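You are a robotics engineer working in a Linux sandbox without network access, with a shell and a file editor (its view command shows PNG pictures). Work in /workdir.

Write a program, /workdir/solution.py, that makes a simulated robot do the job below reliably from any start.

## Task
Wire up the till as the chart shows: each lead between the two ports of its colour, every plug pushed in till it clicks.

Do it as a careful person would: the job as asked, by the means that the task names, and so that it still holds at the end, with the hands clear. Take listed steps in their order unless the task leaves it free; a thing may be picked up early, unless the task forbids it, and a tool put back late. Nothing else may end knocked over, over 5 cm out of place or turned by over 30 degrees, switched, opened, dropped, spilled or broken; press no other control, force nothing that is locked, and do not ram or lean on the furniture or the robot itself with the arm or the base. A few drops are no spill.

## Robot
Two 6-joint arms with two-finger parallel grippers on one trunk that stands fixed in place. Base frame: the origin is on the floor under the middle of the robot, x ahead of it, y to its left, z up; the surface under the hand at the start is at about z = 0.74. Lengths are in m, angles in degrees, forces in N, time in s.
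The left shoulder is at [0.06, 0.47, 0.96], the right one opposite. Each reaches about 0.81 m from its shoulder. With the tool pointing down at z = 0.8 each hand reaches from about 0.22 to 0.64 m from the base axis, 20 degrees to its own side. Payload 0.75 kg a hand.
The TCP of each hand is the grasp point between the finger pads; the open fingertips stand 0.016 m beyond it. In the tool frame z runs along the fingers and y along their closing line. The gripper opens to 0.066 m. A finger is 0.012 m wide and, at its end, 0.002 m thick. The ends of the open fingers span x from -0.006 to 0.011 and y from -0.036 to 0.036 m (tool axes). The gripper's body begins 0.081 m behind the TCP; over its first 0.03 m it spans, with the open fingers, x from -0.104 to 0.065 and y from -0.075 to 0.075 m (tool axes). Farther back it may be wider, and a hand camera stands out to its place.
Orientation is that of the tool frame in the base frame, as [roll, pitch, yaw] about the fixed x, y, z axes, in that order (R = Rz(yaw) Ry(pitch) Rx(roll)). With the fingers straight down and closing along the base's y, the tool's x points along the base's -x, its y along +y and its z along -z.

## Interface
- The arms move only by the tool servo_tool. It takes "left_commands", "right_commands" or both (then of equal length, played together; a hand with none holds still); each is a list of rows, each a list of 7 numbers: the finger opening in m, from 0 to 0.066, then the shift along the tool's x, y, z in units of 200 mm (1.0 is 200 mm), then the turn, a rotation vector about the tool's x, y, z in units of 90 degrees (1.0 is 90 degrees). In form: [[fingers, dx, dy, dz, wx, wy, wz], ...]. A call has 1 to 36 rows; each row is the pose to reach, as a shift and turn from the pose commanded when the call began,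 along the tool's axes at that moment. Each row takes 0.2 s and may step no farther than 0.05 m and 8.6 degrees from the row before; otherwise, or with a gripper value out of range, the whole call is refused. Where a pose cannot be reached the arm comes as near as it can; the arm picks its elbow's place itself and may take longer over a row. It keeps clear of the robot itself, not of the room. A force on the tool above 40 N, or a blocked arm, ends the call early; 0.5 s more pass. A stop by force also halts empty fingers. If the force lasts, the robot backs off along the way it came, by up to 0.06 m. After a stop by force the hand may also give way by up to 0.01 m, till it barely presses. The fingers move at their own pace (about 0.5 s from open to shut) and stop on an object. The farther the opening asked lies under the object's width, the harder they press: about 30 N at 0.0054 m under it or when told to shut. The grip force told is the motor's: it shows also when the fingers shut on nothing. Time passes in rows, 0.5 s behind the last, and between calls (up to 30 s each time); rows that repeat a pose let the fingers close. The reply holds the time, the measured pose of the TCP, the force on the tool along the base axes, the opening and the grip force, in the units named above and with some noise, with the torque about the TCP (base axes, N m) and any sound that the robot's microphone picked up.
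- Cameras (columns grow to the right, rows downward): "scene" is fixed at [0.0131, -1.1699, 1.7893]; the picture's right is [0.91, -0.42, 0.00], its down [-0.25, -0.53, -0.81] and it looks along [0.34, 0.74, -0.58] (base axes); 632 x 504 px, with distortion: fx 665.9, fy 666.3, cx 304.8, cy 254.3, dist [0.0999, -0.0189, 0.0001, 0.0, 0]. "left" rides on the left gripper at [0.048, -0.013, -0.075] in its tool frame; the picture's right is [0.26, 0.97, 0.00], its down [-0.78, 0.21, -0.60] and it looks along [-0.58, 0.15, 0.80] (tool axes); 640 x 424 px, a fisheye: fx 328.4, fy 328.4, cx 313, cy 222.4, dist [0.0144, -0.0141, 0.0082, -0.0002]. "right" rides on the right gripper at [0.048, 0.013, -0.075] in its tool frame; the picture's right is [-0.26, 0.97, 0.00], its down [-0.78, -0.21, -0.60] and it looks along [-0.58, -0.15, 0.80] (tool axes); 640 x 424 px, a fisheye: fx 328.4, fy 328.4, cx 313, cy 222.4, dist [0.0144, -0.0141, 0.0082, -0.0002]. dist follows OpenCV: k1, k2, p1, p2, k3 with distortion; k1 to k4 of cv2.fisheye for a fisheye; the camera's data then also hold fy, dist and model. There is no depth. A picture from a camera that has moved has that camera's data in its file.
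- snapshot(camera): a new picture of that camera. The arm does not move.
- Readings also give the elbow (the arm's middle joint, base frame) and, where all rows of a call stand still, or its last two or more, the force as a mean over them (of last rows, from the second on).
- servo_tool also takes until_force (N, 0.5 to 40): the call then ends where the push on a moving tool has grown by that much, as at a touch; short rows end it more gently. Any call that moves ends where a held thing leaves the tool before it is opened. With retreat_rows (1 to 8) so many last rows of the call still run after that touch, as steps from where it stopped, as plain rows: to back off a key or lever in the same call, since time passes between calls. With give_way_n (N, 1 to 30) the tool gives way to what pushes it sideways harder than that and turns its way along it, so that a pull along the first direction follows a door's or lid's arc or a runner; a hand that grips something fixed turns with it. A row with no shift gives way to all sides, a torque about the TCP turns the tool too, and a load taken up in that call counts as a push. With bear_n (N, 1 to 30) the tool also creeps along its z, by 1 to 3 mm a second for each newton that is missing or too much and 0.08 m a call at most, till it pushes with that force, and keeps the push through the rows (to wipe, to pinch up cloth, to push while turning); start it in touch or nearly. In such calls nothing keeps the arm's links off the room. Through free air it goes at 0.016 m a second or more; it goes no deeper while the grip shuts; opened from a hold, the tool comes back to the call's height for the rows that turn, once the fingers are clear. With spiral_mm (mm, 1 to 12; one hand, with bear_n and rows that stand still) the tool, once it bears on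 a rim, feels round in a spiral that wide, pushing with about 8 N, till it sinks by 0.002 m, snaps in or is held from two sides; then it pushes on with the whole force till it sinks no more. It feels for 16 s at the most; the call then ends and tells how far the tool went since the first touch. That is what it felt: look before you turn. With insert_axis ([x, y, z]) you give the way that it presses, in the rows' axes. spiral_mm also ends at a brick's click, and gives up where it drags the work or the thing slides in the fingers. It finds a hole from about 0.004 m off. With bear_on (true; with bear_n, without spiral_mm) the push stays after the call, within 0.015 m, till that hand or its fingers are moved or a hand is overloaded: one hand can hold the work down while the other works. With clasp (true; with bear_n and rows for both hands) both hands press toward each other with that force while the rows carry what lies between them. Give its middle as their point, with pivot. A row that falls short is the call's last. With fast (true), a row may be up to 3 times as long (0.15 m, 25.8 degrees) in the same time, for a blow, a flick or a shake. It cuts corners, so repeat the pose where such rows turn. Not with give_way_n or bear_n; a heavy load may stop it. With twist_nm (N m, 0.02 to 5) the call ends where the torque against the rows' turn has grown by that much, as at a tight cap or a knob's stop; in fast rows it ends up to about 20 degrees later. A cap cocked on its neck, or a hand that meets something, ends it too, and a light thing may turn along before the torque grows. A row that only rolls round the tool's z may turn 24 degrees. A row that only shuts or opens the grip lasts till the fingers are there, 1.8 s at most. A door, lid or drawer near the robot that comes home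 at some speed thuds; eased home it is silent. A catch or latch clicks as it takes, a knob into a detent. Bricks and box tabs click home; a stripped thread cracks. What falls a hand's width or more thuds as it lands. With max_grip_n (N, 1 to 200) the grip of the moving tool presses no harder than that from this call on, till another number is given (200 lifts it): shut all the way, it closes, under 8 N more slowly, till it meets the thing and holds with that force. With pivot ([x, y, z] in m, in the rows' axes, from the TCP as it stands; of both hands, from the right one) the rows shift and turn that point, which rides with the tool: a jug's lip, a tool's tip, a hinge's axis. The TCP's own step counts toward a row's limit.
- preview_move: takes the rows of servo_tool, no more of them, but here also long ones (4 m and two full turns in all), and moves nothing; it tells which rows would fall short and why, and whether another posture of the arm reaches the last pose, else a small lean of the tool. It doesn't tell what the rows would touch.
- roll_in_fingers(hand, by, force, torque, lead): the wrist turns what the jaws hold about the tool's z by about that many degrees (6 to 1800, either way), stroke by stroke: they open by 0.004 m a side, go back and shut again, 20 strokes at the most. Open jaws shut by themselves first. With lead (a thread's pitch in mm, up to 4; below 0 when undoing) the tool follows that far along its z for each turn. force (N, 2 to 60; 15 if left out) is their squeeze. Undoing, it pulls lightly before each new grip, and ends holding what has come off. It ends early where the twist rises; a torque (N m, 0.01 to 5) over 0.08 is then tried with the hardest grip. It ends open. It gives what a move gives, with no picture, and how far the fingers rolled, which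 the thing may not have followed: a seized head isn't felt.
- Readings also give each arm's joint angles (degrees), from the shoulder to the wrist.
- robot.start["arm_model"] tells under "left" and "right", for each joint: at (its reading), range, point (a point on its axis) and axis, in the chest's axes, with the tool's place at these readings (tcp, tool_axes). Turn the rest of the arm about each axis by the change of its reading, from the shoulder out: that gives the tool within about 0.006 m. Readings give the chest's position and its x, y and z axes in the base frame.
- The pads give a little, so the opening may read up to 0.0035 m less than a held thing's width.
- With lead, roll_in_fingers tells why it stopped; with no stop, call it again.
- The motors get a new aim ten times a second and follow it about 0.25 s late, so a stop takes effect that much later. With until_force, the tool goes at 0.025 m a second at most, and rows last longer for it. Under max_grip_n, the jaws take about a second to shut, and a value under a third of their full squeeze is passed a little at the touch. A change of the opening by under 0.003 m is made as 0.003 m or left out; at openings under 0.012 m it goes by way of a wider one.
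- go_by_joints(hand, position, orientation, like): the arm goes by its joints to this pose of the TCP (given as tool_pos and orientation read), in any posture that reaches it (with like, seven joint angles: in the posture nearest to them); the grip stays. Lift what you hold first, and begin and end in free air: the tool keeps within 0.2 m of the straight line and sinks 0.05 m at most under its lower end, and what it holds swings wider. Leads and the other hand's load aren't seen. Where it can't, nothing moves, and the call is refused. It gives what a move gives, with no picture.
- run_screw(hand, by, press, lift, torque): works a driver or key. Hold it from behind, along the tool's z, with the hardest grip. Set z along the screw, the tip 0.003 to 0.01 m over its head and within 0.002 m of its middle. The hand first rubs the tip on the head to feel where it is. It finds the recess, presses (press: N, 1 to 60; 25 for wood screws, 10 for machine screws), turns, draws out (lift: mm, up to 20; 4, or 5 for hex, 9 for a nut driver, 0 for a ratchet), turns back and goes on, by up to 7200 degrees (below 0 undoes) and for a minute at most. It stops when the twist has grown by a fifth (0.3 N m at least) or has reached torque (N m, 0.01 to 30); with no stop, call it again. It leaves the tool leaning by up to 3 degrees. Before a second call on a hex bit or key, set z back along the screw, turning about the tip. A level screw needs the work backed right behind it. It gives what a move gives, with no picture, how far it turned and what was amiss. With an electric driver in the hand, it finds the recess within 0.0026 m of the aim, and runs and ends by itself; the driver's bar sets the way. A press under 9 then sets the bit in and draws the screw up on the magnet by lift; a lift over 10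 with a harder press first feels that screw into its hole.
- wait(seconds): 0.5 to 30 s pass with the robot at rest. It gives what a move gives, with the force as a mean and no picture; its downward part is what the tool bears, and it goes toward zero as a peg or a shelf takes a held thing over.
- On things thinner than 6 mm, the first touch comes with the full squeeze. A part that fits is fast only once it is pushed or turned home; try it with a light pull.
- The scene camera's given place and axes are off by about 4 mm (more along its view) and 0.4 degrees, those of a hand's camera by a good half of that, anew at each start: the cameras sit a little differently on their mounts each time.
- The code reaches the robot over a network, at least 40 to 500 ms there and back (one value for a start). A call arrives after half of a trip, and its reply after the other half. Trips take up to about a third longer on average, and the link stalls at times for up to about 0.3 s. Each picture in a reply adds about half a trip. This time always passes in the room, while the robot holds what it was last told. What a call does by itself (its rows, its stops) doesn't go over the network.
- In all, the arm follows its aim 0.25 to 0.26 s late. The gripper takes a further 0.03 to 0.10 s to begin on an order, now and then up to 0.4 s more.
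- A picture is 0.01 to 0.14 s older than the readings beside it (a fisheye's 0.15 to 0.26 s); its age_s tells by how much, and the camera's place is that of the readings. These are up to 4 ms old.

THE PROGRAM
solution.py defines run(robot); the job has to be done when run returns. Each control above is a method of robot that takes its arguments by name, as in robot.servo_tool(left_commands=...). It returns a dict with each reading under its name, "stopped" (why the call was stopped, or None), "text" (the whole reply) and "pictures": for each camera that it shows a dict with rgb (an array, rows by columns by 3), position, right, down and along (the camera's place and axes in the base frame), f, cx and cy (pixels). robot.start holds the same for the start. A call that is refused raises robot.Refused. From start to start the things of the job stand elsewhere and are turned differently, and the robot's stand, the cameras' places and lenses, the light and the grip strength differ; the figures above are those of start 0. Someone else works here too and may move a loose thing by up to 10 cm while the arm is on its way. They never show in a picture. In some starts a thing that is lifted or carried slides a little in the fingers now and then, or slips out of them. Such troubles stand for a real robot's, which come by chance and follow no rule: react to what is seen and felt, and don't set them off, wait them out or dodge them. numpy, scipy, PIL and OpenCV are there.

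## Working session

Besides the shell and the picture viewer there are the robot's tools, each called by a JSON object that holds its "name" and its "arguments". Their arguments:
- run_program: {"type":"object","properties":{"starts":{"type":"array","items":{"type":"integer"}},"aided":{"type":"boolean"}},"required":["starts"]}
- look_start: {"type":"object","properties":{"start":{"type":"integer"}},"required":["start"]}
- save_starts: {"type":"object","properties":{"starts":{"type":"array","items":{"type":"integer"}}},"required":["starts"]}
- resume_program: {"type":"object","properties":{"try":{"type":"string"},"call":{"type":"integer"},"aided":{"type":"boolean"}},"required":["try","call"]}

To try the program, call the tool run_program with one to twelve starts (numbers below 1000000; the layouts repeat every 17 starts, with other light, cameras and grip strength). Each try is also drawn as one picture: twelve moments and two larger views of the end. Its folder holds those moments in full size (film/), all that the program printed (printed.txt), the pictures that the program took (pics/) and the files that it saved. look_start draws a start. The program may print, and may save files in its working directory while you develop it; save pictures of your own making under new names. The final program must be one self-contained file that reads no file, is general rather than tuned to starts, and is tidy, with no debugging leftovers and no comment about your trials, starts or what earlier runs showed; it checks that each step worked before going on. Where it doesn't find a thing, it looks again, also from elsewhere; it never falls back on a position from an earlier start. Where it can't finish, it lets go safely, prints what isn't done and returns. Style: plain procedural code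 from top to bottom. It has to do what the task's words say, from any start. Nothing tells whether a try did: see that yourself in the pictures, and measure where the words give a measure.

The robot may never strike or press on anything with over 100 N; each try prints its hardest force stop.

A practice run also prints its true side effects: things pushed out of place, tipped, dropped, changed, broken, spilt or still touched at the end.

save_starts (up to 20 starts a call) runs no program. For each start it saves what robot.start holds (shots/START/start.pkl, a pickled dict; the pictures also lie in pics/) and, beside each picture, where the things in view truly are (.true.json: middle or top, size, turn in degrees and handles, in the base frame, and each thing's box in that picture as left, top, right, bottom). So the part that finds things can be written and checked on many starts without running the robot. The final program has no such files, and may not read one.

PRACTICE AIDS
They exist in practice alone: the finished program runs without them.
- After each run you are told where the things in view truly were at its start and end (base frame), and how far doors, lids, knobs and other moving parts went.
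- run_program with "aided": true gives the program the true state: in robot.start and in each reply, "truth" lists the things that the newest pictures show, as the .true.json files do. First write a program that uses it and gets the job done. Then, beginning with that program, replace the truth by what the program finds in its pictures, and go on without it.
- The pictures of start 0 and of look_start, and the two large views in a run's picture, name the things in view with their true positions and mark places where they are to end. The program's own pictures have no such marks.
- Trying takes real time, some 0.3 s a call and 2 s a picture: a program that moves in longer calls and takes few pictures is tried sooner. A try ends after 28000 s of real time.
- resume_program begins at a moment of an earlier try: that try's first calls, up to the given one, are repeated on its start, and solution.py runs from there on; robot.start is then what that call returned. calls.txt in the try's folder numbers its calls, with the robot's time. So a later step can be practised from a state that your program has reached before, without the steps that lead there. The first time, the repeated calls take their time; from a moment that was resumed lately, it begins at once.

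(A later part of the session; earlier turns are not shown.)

```bash
cd /workdir && cat src/e_plan.py dev/build.sh dev/rec.py dev/lib.py dev/t18.py dev/t11.py
```

```text
# ---------------------------------------------------------------- choosing grips and places

def tool_at_port(port, held, depth, off=(0.0, 0.0)):
    """The tool's pose with the held plug's tip this deep in the port; below zero it is before the face."""
    colour = port["colour"]
    return port_pose(port) @ frame((depth - BODY[colour][0] - TIP[colour], *off)) @ inverse(held)


def port_room(hand, port, held):
    """The joints' room in degrees while the held plug goes into the port; below zero it cannot be done."""
    home = tool_at_port(port, held, TIP[port["colour"]])
    if clearance(apply(home, hand_points(0.03)), obstacles()) < 0.003:
        return -1.0
    return min(joint_room(readings_for(hand, tool_at_port(port, held, depth))) for depth in (-0.05, 0.025))


def held_as_planned(tilt):
    return inverse(frame(-tool_turn(0, tilt * RAD) @ PAD - [0.004, 0, 0], tool_turn(0, tilt * RAD)))


def grip_opening(plug, grip):
    width = 2 * BOOT[1] if grip["along"] < -0.015 else 2 * BODY[plug["colour"]][2 if plug["on_side"] else 1]
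    return width + grip["spare"]


def grasp_pose(plug, grip):
    """The tool's pose with the fingers on either side of the plug and their tips at the table."""
    yaw = heading(plug["pose"]) + np.pi * grip["reverse"]
    turn = tool_turn(yaw, grip["tilt"] * RAD, grip["lean"] * RAD)
    pose = frame(apply(plug["pose"], np.array([grip["along"], 0, 0])) - turn @ PAD, turn)
    under = plug["pose"][2, 3] - BODY[plug["colour"]][1 if plug["on_side"] else 2]
    floor = np.clip(under, TABLE_Z - 0.003, TABLE_Z + 0.001)
    up = rot_z(yaw) @ rot_x(grip["lean"] * RAD)[:, 2]
    return shifted(pose, up / up[2] * (floor - apply(pose, hand_points(grip_opening(plug, grip))[:8])[:, 2].min()))


def grip_trouble(plug, grip):
    """What speaks against a grip where the plug lies: little room for the joints, or things under the fingers."""
    pose, opening = grasp_pose(plug, grip), grip_opening(plug, grip)
    room = min(joint_room(readings_for(grip["hand"], backed(pose, back))) for back in (0, 0.07))
    if room < 0:
        return np.inf
    points = np.vstack([apply(backed(pose, back), hand_points(opening)) for back in (0, 0.03)])
    fixed = clearance(points, obstacles())
    if fixed < 0.004 or apply(pose, hand_points(opening)[56:])[:, 2].min() < TABLE_Z + 0.008:
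        return np.inf
    others = [plug_box(p["colour"], p["pose"]) for plugs in LOOSE.values() for p in plugs if gap(p["pose"], plug["pose"]) > 0.008]
    loose = clearance(points, others) if others else 1.0
    across = np.linspace((opening - grip["spare"]) / 2 + 0.001, opening / 2 + 0.003, 5)
    swept = np.array([(x, side * y, 0.014) for x in np.linspace(-0.006, 0.012, 8) for y in across for side in (-1, 1)])
    cords = np.mean(cords_at(apply(pose, swept)) > 0)
    return (0.12 * max(0, 8 - room) + 150 * max(0, 0.01 - fixed) + 1200 * max(0, 0.003 - loose)
            + min(6, 50 * cords) + sum(2.5 * likeness(plug, grip, *miss) for miss in MISSES))


def likeness(plug, grip, missed_pose, missed_grip):
    """How much a grip resembles one that has failed."""
    if gap(plug["pose"], missed_pose) > 0.02:
        return 0.0
    return np.mean([grip[key] == missed_grip[key] for key in ("hand", "tilt", "lean", "reverse", "along")]) ** 3


def port_cost(plug, port):
    """A lead stays uncrossed if its left plug goes to its left port."""
    ports = empty_ports(plug["colour"])
    others = [p for p in LOOSE[plug["colour"]] if gap(p["pose"], plug["pose"]) > 0.008]
    if len(ports) < 2 or not others:
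        return 0.0
    is_left = rot_z(heading(plug["pose"]))[:, 1] @ (plug["pose"] - others[0]["pose"])[:3, 3] > 0
    return 0.0 if is_left == (port is ports[0]) else 1.0


def choose_grip(plug, hands=HANDS):
    """The best grip for a plug: one that takes it straight to a port, or else one to lay it somewhere better."""
    grips = []
    for hand in hands:
        for tilt in (25, 20, 30, 15, 35, 10, 40, 45, 0, -10, -20):
            ways = [(port_cost(plug, port) + 0.12 * max(0, 8 - room), port) for port in empty_ports(plug["colour"])
                    for room in [port_room(hand, port, held_as_planned(tilt))] if room > 0 and tilt >= 10 and not plug["on_side"]]
            way_cost, port = min(ways, key=lambda way: way[0], default=(0, None))
            for lean, reverse, along, spare in itertools.product((0, 10, -10, 20, -20, 30, -30, 38, -38), (False, True),
                                                                 (-0.004, -0.009, 0.003, 0.009, -0.022), (0.014, 0.008)):
                direct = port is not None and abs(lean) <= 20 and not reverse and abs(along + 0.003) < 0.007
                cost = way_cost + 0.02 * abs(tilt - 25) if direct else 3.5 + 0.02 * abs(tilt - (0 if plug["on_side"] else 15))
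                cost += 0.07 * abs(lean) + 0.5 * reverse + 70 * abs(along + 0.004) + 0.5 * ((spare < 0.01) != (abs(lean) > 15))
                grips.append({"hand": hand, "tilt": tilt, "lean": lean, "reverse": reverse, "along": along, "spare": spare,
                              "port": port if direct else None, "cost": cost})
    best = None
    for grip in sorted(grips, key=lambda grip: grip["cost"]):
        if best and grip["cost"] >= best["cost"]:
            break
        grip["cost"] += grip_trouble(plug, grip)
        if grip["cost"] < (best["cost"] if best else np.inf):
            best = grip
    return best


def tool_at_rest(colour, held, spot, roll):
    """The tool's pose with the held plug at a spot (x, y, heading), rolled, and it or the gripper just on the table."""
    pose = frame([spot[0], spot[1], TABLE_Z], rot_z(spot[2]) @ rot_x(roll)) @ inverse(held)
    hand = apply(pose, hand_points(0.02))[:, 2]
    lowest = min(hand[:56].min(), hand[56:].min() - 0.008, apply(pose @ held, plug_points(colour)[0])[:, 2].min())
    return shifted(pose, (0, 0, TABLE_Z + 0.0005 - lowest))


def choose_rest(hand, colour, held, on_side, port):
    """Where to lay the held plug so that a hand can take it to a port: the tool's pose there."""
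    ports = [port] if port else empty_ports(colour)
    takers = [(h, tilt) for p in ports for h in HANDS for tilt in (15, 25, 35) if port_room(h, p, held_as_planned(tilt)) > 3]
    others = [p for plugs in LOOSE.values() for p in plugs]
    boxes, here = obstacles(others), true_tool(hand) @ held
    anchors = [port_pose(p) for p in PORTS if p["colour"] == colour and p["wired"]]
    own = COLOURS.index(colour) + 1
    space = ndimage.distance_transform_edt((CORDS == 0) | (CORDS == own) & (len(anchors) > 0)) * CELL
    spots = []
    for x, y, yaw in itertools.product(np.arange(0.27, 0.48, 0.02), np.arange(-0.4, 0.36, 0.02), np.arange(-60, 61, 20) * RAD):
        plug = lying_plug(colour, x, y, yaw, False)
        axis = apply(plug, np.array([[a, 0, 0] for a in (-0.04, -0.02, 0, 0.02)]))
        cells = np.round((axis[:, :2] - GRID[0, 0, :2]) / CELL).astype(int)
        cost = 100 * max(0, 0.035 - space[cells[:, 0], cells[:, 1]].min()) + 4 * gap(plug, here) + 15 * max(0, 0.32 - x)
        cost += 0.5 * np.arccos(np.clip(plug[:3, 0] @ here[:3, 0], -1, 1)) + sum(30 * max(0, gap(plug, a) - 0.25) for a in anchors)
        spots.append((cost, (x, y, yaw), plug, axis))
    best = (np.inf, None)
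    for cost, spot, plug, axis in sorted(spots, key=lambda s: s[0]):
        if cost >= best[0]:
            break
        cost += 80 * max(0, 0.045 - clearance(axis, boxes)) + 60 * max(0, 0.07 - clearance(axis, device_boxes()))
        if cost >= best[0]:
            continue
        rooms = [min(joint_room(readings_for(h, plug @ frame(turn=rot_z(swerve)) @ inverse(held_as_planned(tilt))))
                     for swerve in (-0.6, 0.6)) for h, tilt in takers]
        cost += 0.3 * np.clip(12 - max(rooms, default=0), 0, 20)
        for roll in (48 * RAD, -48 * RAD) if on_side else (0.0,):
            pose = tool_at_rest(colour, held, spot, roll + on_side * np.sign(here[2, 1]) * np.pi / 2)
            room = min(joint_room(readings_for(hand, p)) for p in (pose, backed(pose, 0.07), shifted(pose, (0, 0, 0.05))))
            if cost < best[0] and room > 2 and clearance(apply(pose, hand_points(0.035)), boxes) > 0.008:
                best = (cost, pose)
    return best[1]


#!/bin/bash
# dev/build.sh experiment
cd /workdir; cat src/[a-h]_*.py dev/rec.py dev/$1.py > solution.py; python -m py_compile solution.py && wc -l solution.py
# ---- development only
import pickle, time, copy, traceback
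np.set_printoptions(precision=4,suppress=True,linewidth=200)
LOG=[]
class Rec:
    def __init__(s,robot):
        s.r=robot; s.start=robot.start; s.Refused=robot.Refused; s.n=0
        LOG.append(s.keep('start',{},robot.start))
    def keep(s,name,kw,r):
        d=dict(r); d['pictures']={c:dict(p) for c,p in r.get('pictures',{}).items()}; d['call']=name; d['kw']=kw; d['arm']=copy.deepcopy(ARM); return d
    def __getattr__(s,name):
        def f(**kw):
            r=getattr(s.r,name)(**kw); s.n+=1; LOG.append(s.keep(name,kw,r)); return r
        return f
def dump(): pickle.dump(LOG,open('log.pkl','wb'))
def extra(r): return [l for l in r['text'].split('\n') if l.split(':')[0] not in r or 'reach' in l or 'heard' in l or 'went' in l or 'stopped' in l]
def show(tag,r,h,ref=None):
    T=true_tool(h); a=ARM[h]
    e='' if ref is None else (frame_twist(inverse(ref)@T)*[1e3,1e3,1e3,1/RAD,1/RAD,1/RAD]).round(1)
    print(f'[{len(LOG)-1}]',tag,h,'t',r['time_s'],(T[:3,3]*1000).round(1),e,'dq',((a['joints']-joints_for(h,a['aim']))/RAD).round(2),'F',r.get(h+'_mean force',r[h+'_ft_force']),'w',r[h+'_gripper_width'],r[h+'_gripper_force'],r['stopped'],extra(r))
def pp(T): return f"{(T[:3,3]*1000).round(1)} {Rotation.from_matrix(T[:3,:3]).as_euler('xyz',degrees=True).round(1)}"
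def run(robot):
    try: main(Rec(robot))
    except Exception: traceback.print_exc(file=__import__('sys').stdout)
    dump()
import pickle, time, json, glob, sys
for _f in sorted(glob.glob('/workdir/src/[a-h]_*.py')): exec(compile(open(_f).read(),_f,'exec'))
np.set_printoptions(precision=4,suppress=True,linewidth=200)
def draw(view,rgb,plugs=(),ports=()):
    im=np.ascontiguousarray(rgb[:,:,::-1])
    for p in plugs:
        loc=inverse(view['camera'])@p['pose']
        for part in plug_points(p['colour']):
            cv2.polylines(im,[cv2.convexHull(np.int32(to_pixels(view['lens'],apply(loc,part))*8))],True,(255,255,0) if p.get('on_side') else (255,0,255),1,cv2.LINE_AA,3)
    for T in ports:
        P=np.array([[0,a*PLATE[0],b*PLATE[1]] for a,b in((1,1),(1,-1),(-1,-1),(-1,1))])
        cv2.polylines(im,[np.int32(to_pixels(view['lens'],apply(inverse(view['camera'])@T,P))*8)],True,(255,255,255),1,cv2.LINE_AA,3)
    return im
def sheet(ims,name='out/a.png',c=3):
    ims=list(ims)
    while len(ims)%c: ims.append(ims[0]*0)
    cv2.imwrite(name,np.vstack([np.hstack(ims[i:i+c]) for i in range(0,len(ims),c)]))
exec(open('dev/lib.py').read())
def load_layout(s):
    L=pickle.load(open(f'shots/{s}/start.pkl','rb'))
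    for h in HANDS: set_up_arm(L,h)
    T={}
    for f in glob.glob(f'/workdir/shots/{s}/pics/*.true.json'):
        for t in json.load(open(f))['things']:
            if 'lead' not in t['name']: T.setdefault(t['name'],{})[tuple(t['centre'])]=t
    FACES.clear()
    for n,k,d in (('cash drawer','cash drawer',0.142),('receipt printer','printer',0.09),('till computer','till',0.1),('counter scale','scale',0.1)):
        if n in T:
            t=list(T[n].values())[0]; FACES[k]=frame([*t['centre'][:2],PORT_Z],rot_z((t['yaw']+90)*RAD))@frame((-d,0,0))
    if 'till' not in FACES: FACES['till']=shifted(FACES['printer'],(0,-0.23,0))
    if 'scale' not in FACES: FACES['scale']=shifted(FACES['till'],(0,-0.26,0))
    if 'cash drawer' not in FACES: FACES['cash drawer']=shifted(FACES['printer'],(0,0.24,0))
    for c in COLOURS:
        LOOSE[c]=[dict(colour=c,on_side=t['centre'][2]>0.7485,pose=lying_plug(c,*t['centre'][:2],(t['yaw']+90)*RAD,t['centre'][2]>0.7485)) for t in T[c+' plug'].values()]
def gs(g): return None if g is None else f"{g['hand']} t{g['tilt']} l{g['lean']} {'REV ' if g['reverse'] else ''}a{g['along']*1000:.0f} s{g['spare']*1000:.0f} -> {g['port'] and g['port']['device']} {g['cost']:.1f}"
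if __name__=='__main__':
  for s in range(17):
    load_layout(s); t0=time.time(); print('start',s)
    for c in COLOURS:
        out=[]
        for p in LOOSE[c]: out.append(f"{p['pose'][:2,3].round(2)}{'S' if p['on_side'] else ''} {gs(choose_grip(p))}")
        print('  ',c,' | '.join(out), '||', ' '.join(f"{q['device'][:2]}:"+','.join(h[0]+str(int(max(port_room(h,q,held_as_planned(t)) for t in (10,15,20,25,30,35,40,45)))) for h in HANDS) for q in empty_ports(c)))
    print('   time',round(time.time()-t0,1))
exec(open('dev/lib.py').read())
L=pickle.load(open(sys.argv[1]+'/log.pkl','rb'))
ARM.update(L[int(sys.argv[2])]['arm'])
ims=[]
for i,d in enumerate(L[:int(sys.argv[2])]):
    if d['call']!='snapshot': continue
    for h,p in d['pictures'].items():
        v=make_view(h,p); pl=[x for c in COLOURS for x in find_plugs(v,c)]; po=[x for c in COLOURS for x in find_ports(v,c)]
        ims.append(draw(v,p['rgb'],pl,po))
sheet(ims[:12])
```

```bash
cd /workdir && sed -n 62,85p src/b_vision.py; cat dev/e3.py dev/e4.py dev/e5.py dev/e6.py; cat runs/010_start0/printed.txt | cut -c1-260 | tail -60
```

```text
        mask = strength > np.maximum(0.07, 0.4 * cv2.dilate(strength, np.ones((11, 11))))
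        points, out = outline(image, mask, colour)
        rays = to_rays(lens, points)
        view["mask"][colour] = mask
        view["edges"][colour] = rays, unit(to_rays(lens, points + out) - rays)
    view["camera"] = true_camera(hand, view["joints"])
    return view


# ---------------------------------------------------------------- fitting plugs and ports to outlines

def box_distance(points, half, rounding):
    over = abs(points) - np.array(half) + rounding
    return np.linalg.norm(np.maximum(over, 0), axis=-1) + np.minimum(over.max(axis=-1), 0) - rounding


def plug_distance(colour, points):
    behind = -points[..., 0] - BODY[colour][0]
    cone = np.hypot(points[..., 1], points[..., 2]) - BOOT[1] + (BOOT[1] - BOOT[2]) * behind / BOOT[0]
    boot = np.maximum(cone, np.maximum(behind - BOOT[0], -behind - 0.002))
    return np.minimum(box_distance(points, BODY[colour], ROUNDING), boot)


def slope(distance, points):
SURVEY=[(0.28,0.03,0.96,0,-10),(0.31,0.02,0.88,-10,20),(0.33,-0.02,0.93,60,0),(0.33,0.28,0.93,-60,0),(0.31,0.28,0.88,10,20),(0.28,0.25,0.96,0,-10)]
SIDE={'left':1,'right':-1}
def spot(h,x,y,z,yaw,t): return frame((x,y*SIDE[h],z),tool_turn(yaw*SIDE[h]*RAD,t*RAD))
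def park(robot,h): go_round(robot,h,spot(h,0.28,0.42,1.0,0,0))
def main(robot):
    for h in HANDS: set_up_arm(robot.start,h)
    views=[]
    park(robot,'left')
    for h in ('right','left'):
        for s in SURVEY:
            T=spot(h,*s); show('survey',go_round(robot,h,T),h,T); views.append(look(robot,h))
        if h=='right': park(robot,h)
    marks,res=calibrate(views); print(res)
    for h in HANDS:
        e=ARM[h]['errors']; print(h,(e[:6]/RAD).round(2),(e[6:9]*1000).round(1),(e[9:12]/RAD).round(2),(e[12:15]*1000).round(1),(e[15:]/RAD).round(2))
    for m in sorted(marks,key=lambda m:m['kind']): print('  ',m['kind'],len(m['sights']),mark_place(m))
    h='left'; c='yellow'; tilt=20*RAD
    v=views[-3]; v['camera']=true_camera(h,v['joints'])
    P=min(find_plugs(v,c),key=lambda p:p['pose'][0,3])['pose']; print('plug',pp(P))
    port=min([mark_place(m) for m in marks if m['kind']==('port',c)],key=lambda p:p[1])
    def grasp(P): 
        R=tool_turn(heading(P),tilt); p=P[:3,3]-R[:,2]*0.012-P[:3,0]*0.002
        return frame(p,R)
    ARM[h]['opening']=0.036
    G=grasp(P); back=-G[:3,2]
    T=shifted(G,back*0.06); go_round(robot,h,shifted(T,(0,0,0.05))); show('over',go_straight(robot,h,T),h,T)
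    for d in (0.025,0.012):
        P=min(find_plugs(look(robot,h),c),key=lambda p:gap(p['pose'],P))['pose']; print('plug',pp(P))
        G=grasp(P); T=shifted(G,back*d); show('near',go_straight(robot,h,T),h,T)
    P=min(find_plugs(look(robot,h),c),key=lambda p:gap(p['pose'],P))['pose']; print('plug',pp(P))
    G=grasp(P)
    for dz in (4,2,0,-1,-2,-3,-4):
        T=shifted(G,(0,0,dz/1000)); lag=ARM[h]['lag'].copy(); show(f'down {dz}',go_straight(robot,h,T),h,T); ARM[h]['lag']=lag
    look(robot,h)
    show('up',go_straight(robot,h,G),h,G)
    show('close',set_fingers(robot,h,0.0,6),h,G)
    v=look(robot,h); Q,rim=fit(v,c,plug_rim,P,(0.003,0.003,0.003,5,5,5)); print('held',pp(Q),rim,pp(inverse(true_tool(h))@Q))
    T=shifted(G,(0,0,0.06)); show('lift',go_straight(robot,h,T),h,T)
    v=look(robot,h); H=inverse(G)@Q; Q,rim=fit(v,c,plug_rim,true_tool(h)@H,(0.003,0.003,0.003,5,5,5)); H=inverse(true_tool(h))@Q; print('held',pp(Q),rim,pp(H))
    S=frame(port)
    for d in (0.07,0.04,0.02,0.008):
        T=S@frame((-d-0.028,0,0))@inverse(H)
        if d==0.07: go_straight(robot,h,shifted(T,(0,0,0.02)))
        show(f'port {d}',go_straight(robot,h,T),h,T); print(settle(robot,h,T))
        v=look(robot,h); Q,rim=fit(v,c,plug_rim,true_tool(h)@H,(0.003,0.003,0.003,5,5,5)); H=inverse(true_tool(h))@Q; print('held',pp(Q),rim,pp(H))
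        S2,rim=fit(v,c,plate_rim,S,(0.005,0.005,0.002,0.3,0.3,6)); print('port',pp(S2),rim)
        if rim>0.05: S=S2
    pickle.dump((ARM,S,H),open('state.pkl','wb')); print('call',robot.n)
    lag=ARM[h]['lag'].copy()
    for d in (4,2,0,-2,-4,-6,-8,-10,-12,-14,-17,-20,-24,-28):
        T=S@frame((-d/1000-0.028,0,0))@inverse(H); r=go_straight(robot,h,T); ARM[h]['lag']=lag; show(f'in {d}',r,h,T)
        print('   tip',pp(inverse(S)@true_tool(h)@H@frame((0.028,0,0))))
        if d in(0,-8,-14,-28): look(robot,h)
        if r['stopped'] or 'click' in r['text']: break
    look(robot,h)
    show('open',set_fingers(robot,h,0.036),h)
    go_straight(robot,h,true_tool(h)@frame((0,0,-0.05)))
    look(robot,h)
def tr(r): return [(t['name'][:8],t['centre'],t['yaw'],t['tilt']) for t in r.get('truth',[]) if 'printer' in t['name'] or ('plug' in t['name'] and t['centre'][2]>0.76)]
def main(robot):
    A,S,H=pickle.load(open('/workdir/runs/007_start0/state.pkl','rb')); ARM.update(A); h='left'
    S=shifted(S,(0,0,0.0012))
    tip=lambda: inverse(S)@true_tool(h)@H@frame((0.028,0,0))
    for d in (-5,-3):
        T=S@frame((d/1000-0.028,0,0))@inverse(H); r=go_straight(robot,h,T); show(f'in {d}',r,h,T)
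    for k in range(20):
        e=tip()[:3,3]
        aim=shifted(ARM[h]['aim'],S[:3,:3]@np.array([0.0015,-0.7*e[1],-0.7*e[2]]))
        r=send(robot,h,[aim]*3); show(f'in {k}',r,h); print('   tip',pp(tip()))
        if k%4==3: print(tr(robot.snapshot(camera=h)))
        if r['stopped'] or 'click' in r['text']: print(r['text']); break
    print(tr(robot.snapshot(camera=h)))
    show('open',set_fingers(robot,h,0.036),h)
    go_straight(robot,h,true_tool(h)@frame((0,0,-0.05)))
    print(tr(robot.snapshot(camera=h)))
def tr(r): return [(t['name'][:8],t['centre'],t['yaw'],t['tilt']) for t in r.get('truth',[]) if 'printer' in t['name'] or ('plug' in t['name'] and t['centre'][2]>0.76)]
def main(robot):
    A,S,H=pickle.load(open('/workdir/runs/007_start0/state.pkl','rb')); ARM.update(A); h='left'
    S=shifted(S,(0,0,0.0012))
    tip=lambda: inverse(S)@true_tool(h)@H@frame((0.028,0,0))
    for d in (-5,-3):
        T=S@frame((d/1000-0.028,0,0))@inverse(H); r=go_straight(robot,h,T); show(f'in {d}',r,h,T)
    ax=[float(v) for v in H[:3,0]]
    r=send(robot,h,[ARM[h]['aim']]*10,bear_n=20,spiral_mm=4,insert_axis=ax); show('spiral',r,h); print(r['text']); print('   tip',pp(tip()))
    print(tr(robot.snapshot(camera=h)))
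    show('open',set_fingers(robot,h,0.036),h)
    send(robot,h,[ARM[h]['aim']@frame((0.02,0,-0.05))])
    print(tr(robot.snapshot(camera=h)))
def tr(r): return [(t['name'][:8],t['centre'],t['yaw'],t['tilt']) for t in r.get('truth',[]) if 'printer' in t['name'] or ('plug' in t['name'] and t['centre'][2]>0.76)]
def main(robot):
    A,S,H=pickle.load(open('/workdir/runs/007_start0/state.pkl','rb')); ARM.update(A); h='left'; c='yellow'; ARM[h]['way']=np.ones(6)
    H=frame((-0.002,0,0.0115),rot_y(-20*RAD)@rot_x(np.pi)@rot_z(0)); H[:3,:3]=tool_turn(0,20*RAD).T
    H0=H.copy()
    tool=lambda x,y=0,z=0: S@frame((x-0.028,y,z))@inverse(H)
    tip=lambda: inverse(S)@true_tool(h)@H@frame((0.028,0,0))
    def see():
        nonlocal S,H
        v=look(robot,h); Q,rim=fit(v,c,plug_rim,true_tool(h)@H0,(0.003,0.002,0.003,0.5,5,0.5),start=true_tool(h)@H); H=inverse(true_tool(h))@Q
        S2,r2=fit(v,c,plate_rim,frame(S[:3,3],rot_z(heading(S))),(0.005,0.005,0.002,0.3,0.3,3)); print('H',pp(H),round(rim,3),'Q',pp(Q),'S',pp(S2),round(r2,3),tr(LOG[-1]))
        if r2>0.08: S=frame(S2[:3,3],rot_z(heading(S2)))
    go_straight(robot,h,tool(-0.05,0,0.003)); go_straight(robot,h,tool(-0.035,0,0.002)); see(); nudge(robot,h,tool(-0.02,0,0.001),3); see()
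    for oy,oz in ((0,0),(0.8,0),(-0.8,0),(0,0.8),(0,-0.8),(1.5,0),(-1.5,0),(0,1.5),(0,-1.5),(0,0)):
        off=np.array([oy,oz])/1000; rec=[]
        for k in range(14):
            e=tip(); x=e[0,3]; step=0.005 if x<-0.011 else 0.0025 if x<-0.004 else 0.0015
            T=true_tool(h); want=tool(x+step,*(off+0.3*(e[1:3,3]-off)))
            if x>-0.004: want=frame(T[:3,3]+(want@H@frame((0.028,0,0)))[:3,3]-(S@e)[:3,3],T[:3,:3])
            r=nudge(robot,h,want,3); e=tip(); F=np.array(r[h+'_mean force'])
            if e[0,3]<-0.001: F0=F
            rec.append(f"{(e[:3,3]*1000).round(1)}{(F-F0).round(0)}")
            if e[0,3]>0.0055 or (F-F0)[0]<-7: break
        print('OFF',oy,oz,' '.join(rec)); see_=robot.snapshot(camera=h); print('    ',tr(see_))
        go_straight(robot,h,tool(-0.004,*e[1:3,3]),tool(-0.035,0,0.002),step=0.008); go_straight(robot,h,tool(-0.02,off[0],off[1]+0.001),step=0.008); see()
H [-2.8  0.6 13.4] [ 179.9  -19.  -179.5] 0.051 Q [431.7 201.  786.4] [-0.6 -0.  -1.6] S [493.3 199.2 786.2] [-0.1  0.1 -0.9] 0.096 [('yellow p', [0.429, 0.202, 0.786], -91.0, 89), ('receipt ', [0.582, 0.152, 0.807], -90.0, 0)]
H [-2.4  0.8 12.8] [ 179.9  -19.2 -179.5] 0.065 Q [444.5 199.7 787.7] [-0.1 -0.1 -0.7] S [492.9 199.4 786.4] [-0.3  0.3 -1.8] 0.084 [('yellow p', [0.443, 0.201, 0.787], -90.0, 89), ('receipt ', [0.582, 0.152, 0.807], -90.0, 0)]
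OFF 0 0 [-15.4  -0.5   0.3][0. 0. 0.] [-10.5  -0.3  -0.2][0. 0. 0.] [-8.   0.7  0. ][0. 0. 0.] [-5.6 -0.3  0.7][0. 0. 0.] [-2.5 -0.2  0. ][0. 0. 0.] [-1.  -0.6  0.1][-0. -0.  1.] [-0.   0.5 -0.3][ 1. -1.  1.] [ 2.2  0.5 -0.6][ 1. -0.  0.] [ 3.3  0.  -0.3][ 0. 
     [('yellow p', [0.469, 0.202, 0.786], -91.0, 88), ('receipt ', [0.582, 0.152, 0.807], -90.0, 0)]
H [-2.6  0.5 12.8] [ 179.8  -19.3 -179.4] 0.065 Q [444.9 200.  787.3] [-0.4  0.3 -2. ] S [493.3 199.4 786.2] [-0.2  0.3 -1.1] 0.091 [('yellow p', [0.443, 0.202, 0.787], -92.0, 89), ('receipt ', [0.582, 0.152, 0.807], -90.0, 0)]
OFF 0.8 0 [-15.3   0.6   0.3][0. 0. 0.] [-11.    0.6  -0.3][0. 0. 0.] [-7.9  0.5  0.3][0. 0. 0.] [-5.8  0.8 -0.1][0. 0. 0.] [-1.7  1.1  0.5][0. 0. 0.] [-1.6  1.  -0.4][0. 0. 0.] [-0.   0.7 -0.2][-0. -0. -0.] [ 1.9  1.3 -0.3][-1. -0. -0.] [ 3.2  0.7 -0.1][-1. -
     [('yellow p', [0.469, 0.201, 0.785], -91.0, 89), ('receipt ', [0.582, 0.152, 0.807], -90.0, 0)]
H [-2.5  0.7 12.8] [ 179.7  -19.3 -179.5] 0.064 Q [444.6 200.3 786.7] [-0.3  0.3 -1.2] S [493.3 199.3 786.2] [-0.2  0.2 -1.2] 0.083 [('yellow p', [0.443, 0.202, 0.786], -91.0, 89), ('receipt ', [0.582, 0.152, 0.807], -90.0, 0)]
OFF -0.8 0 [-15.7  -1.    0.3][0. 0. 0.] [-11.1   0.3  -0.3][0. 0. 0.] [-5.4 -1.4  0.2][0. 0. 0.] [-2.8 -0.2 -0.7][0. 0. 0.] [-1.7 -0.2  0.6][0. 0. 0.] [-0.3 -0.8 -0.4][-0.  0.  0.] [ 1.2 -1.3 -0.4][-0.  0. -0.] [ 3.  -0.2 -0.2][-0.  1.  1.] [ 3.4 -0.1 -0. ][-
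     [('yellow p', [0.471, 0.201, 0.786], -90.0, 89), ('receipt ', [0.582, 0.152, 0.807], -90.0, 0)]
H [-2.2  0.8 12.7] [ 179.8  -19.4 -179.6] 0.064 Q [443.9 198.5 786.6] [-0.1  0.4 -0.9] S [493.3 199.3 786.1] [-0.1  0.1 -0.3] 0.094 [('yellow p', [0.442, 0.2, 0.786], -91.0, 89), ('receipt ', [0.582, 0.152, 0.807], -90.0, 0)]
OFF 0 0.8 [-16.2   0.8   1. ][0. 0. 0.] [-10.7  -0.4   0.6][0. 0. 0.] [-8.7 -0.2  1.1][0. 0. 0.] [-5.3  0.1  0.6][0. 0. 0.] [-3.5 -0.8  0.7][0. 0. 0.] [-2.2  0.2  0.7][0. 0. 0.] [-0.7  0.2  0.8][-0.  0. -0.] [0.8 0.  1.2][-0.  0. -0.] [ 2.4 -0.4  0.9][-1.  1. 
     [('yellow p', [0.469, 0.201, 0.786], -90.0, 88), ('receipt ', [0.582, 0.152, 0.807], -90.0, 0)]
H [-2.1  0.6 12.6] [ 179.7  -20.2 -179.5] 0.066 Q [444.9 199.  787.8] [-0.1  0.8 -0.5] S [493.  199.3 786.3] [-0.2  0.3 -1.3] 0.089 [('yellow p', [0.444, 0.201, 0.787], -90.0, 88), ('receipt ', [0.582, 0.152, 0.807], -90.0, 0)]
OFF 0 -0.8 [-15.3  -0.5  -0.3][0. 0. 0.] [-10.4  -0.7  -0.7][0. 0. 0.] [-7.7 -1.2 -0.4][0. 0. 0.] [-5.7  0.6 -0.9][0. 0. 0.] [-2.7  0.2 -0.6][0. 0. 0.] [-1.2  0.2 -1.6][0. 0. 0.] [ 0.1 -0.2 -1.4][-1.  0.  0.] [ 2.   0.4 -0.5][-0.  0.  0.] [ 3.1 -0.1 -0.3][-0. 
     [('yellow p', [0.471, 0.202, 0.785], -91.0, 89), ('receipt ', [0.582, 0.152, 0.807], -90.0, 0)]
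H [-2.5  0.5 12.9] [ 179.8  -19.7 -179.7] 0.064 Q [445.7 199.  786.7] [-0.3 -0.3 -1.4] S [492.9 199.1 786.2] [-0.2  0.2 -1.1] 0.092 [('yellow p', [0.444, 0.201, 0.786], -91.0, 89), ('receipt ', [0.582, 0.152, 0.807], -90.0, 0)]
OFF 1.5 0 [-15.    1.4  -0.3][0. 0. 0.] [-9.3  1.1  0.1][0. 0. 0.] [-8.3  2.4 -0.8][0. 0. 0.] [-5.   1.7 -0.5][0. 0. 0.] [-2.6  0.8  1.4][0. 0. 0.] [-0.8  1.9 -0.6][ 0. -0.  0.] [ 0.9  1.1 -0.1][ 0. -0. -0.] [ 2.3  0.9 -0.2][ 0. -0. -0.] [ 3.8  0.8 -0. ][ 0. -
     [('yellow p', [0.469, 0.202, 0.785], -91.0, 89), ('receipt ', [0.582, 0.152, 0.807], -90.0, 0)]
H [-2.2  0.3 12.8] [ 179.9  -19.6 -179.6] 0.065 Q [445.  200.4 787.3] [-0.5 -0.  -1.1] S [492.2 198.9 786.5] [-0.2  0.2 -1.3] 0.079 [('yellow p', [0.443, 0.202, 0.787], -91.0, 89), ('receipt ', [0.582, 0.152, 0.807], -90.0, 0)]
OFF -1.5 0 [-15.3  -0.4  -0.1][0. 0. 0.] [-10.2  -2.3   0.6][0. 0. 0.] [-8.1 -0.9 -0.4][0. 0. 0.] [-5.2 -1.7  0.4][0. 0. 0.] [-2.4 -1.5 -0.4][0. 0. 0.] [-1.9 -1.6 -0.2][0. 0. 0.] [ 0.2 -1.   0. ][-1.  1. -0.] [ 1.7 -1.5 -0.1][-1.  1. -0.] [ 1.9 -1.9 -0.7][-3. 
     [('yellow p', [0.465, 0.199, 0.785], -91.0, 88), ('receipt ', [0.582, 0.152, 0.807], -90.0, 0)]
H [-2.1  0.5 12.7] [ 179.8  -19.8 -179.5] 0.065 Q [444.9 198.4 787.2] [-0.   0.5 -1.2] S [492.4 199.1 786.4] [-0.2  0.2 -1.1] 0.092 [('yellow p', [0.443, 0.2, 0.787], -91.0, 89), ('receipt ', [0.582, 0.152, 0.807], -90.0, 0)]
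OFF 0 1.5 [-15.7   0.5   1.3][0. 0. 0.] [-10.4  -1.3   0.8][0. 0. 0.] [-7.6  0.1  1.6][0. 0. 0.] [-4.9 -1.3  2.2][0. 0. 0.] [-2.2 -0.2  1.6][0. 0. 0.] [-1.1  1.   1.2][0. 0. 0.] [0.9 0.1 1.3][-0.  1. -0.] [ 2.6 -0.3  1.4][-1.  1. -0.] [ 3.8 -0.1  0.6][-1.  1. 
     [('yellow p', [0.469, 0.201, 0.786], -91.0, 87), ('receipt ', [0.582, 0.152, 0.807], -90.0, 0)]
H [-2.5  0.5 13.4] [ 179.9  -16.9 -179.5] 0.067 Q [445.3 198.4 788. ] [-0.4 -2.6 -1.2] S [493.8 199.1 786.1] [-0.  0.  0.] 0.084 [('yellow p', [0.443, 0.2, 0.788], -91.0, 91), ('receipt ', [0.582, 0.152, 0.807], -90.0, 0)]
OFF 0 -1.5 [-16.   -0.2  -0.5][0. 0. 0.] [-11.8   0.4  -0.7][0. 0. 0.] [-6.   0.2 -1.6][0. 0. 0.] [-4.4 -0.3 -1.5][0. 0. 0.] [-1.1 -0.1 -1.7][0. 0. 0.] [ 0.4 -0.4 -1.4][ 0.  0. -0.] [ 2.4  0.5 -1.4][-0.  0.  0.] [ 3.6  0.1 -1.4][-0.  0.  1.] [ 3.9  0.2 -1.4][-
     [('yellow p', [0.47, 0.201, 0.784], -89.0, 91), ('receipt ', [0.582, 0.152, 0.807], -90.0, 0)]
H [-2.4  0.5 13.5] [-179.7  -14.2 -179.6] 0.071 Q [445.5 197.9 784.6] [ 0.2 -2.5  0.3] S [493.6 199.2 785.9] [-0. -0. -0.] 0.107 [('yellow p', [0.444, 0.2, 0.784], -90.0, 91), ('receipt ', [0.582, 0.152, 0.807], -90.0, 0)]
OFF 0 0 [-14.6   0.1   0.6][0. 0. 0.] [-10.   -0.7  -0.1][0. 0. 0.] [-8.4 -0.1 -0.1][0. 0. 0.] [-5.2  0.4  0. ][0. 0. 0.] [-3.1  0.2  0.3][0. 0. 0.] [-1.3  0.1  0.3][0. 0. 0.] [ 0.  -0.2 -0.5][-0. -0. -0.] [ 2.  -0.5 -0. ][ 0. -0. -0.] [ 3.2 -0.2 -0.1][-1. -0.
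     [('yellow p', [0.47, 0.201, 0.786], -90.0, 88), ('receipt ', [0.582, 0.152, 0.807], -90.0, 0)]
H [-2.4  0.6 13.3] [-179.8  -14.3 -179.6] 0.07 Q [446.  197.7 786.7] [-0.2  0.4 -0. ] S [493.4 199.2 786.2] [-0.  -0.  -0.1] 0.106 [('yellow p', [0.444, 0.199, 0.786], -90.0, 88), ('receipt ', [0.582, 0.152, 0.807], -90.0, 0)]
```

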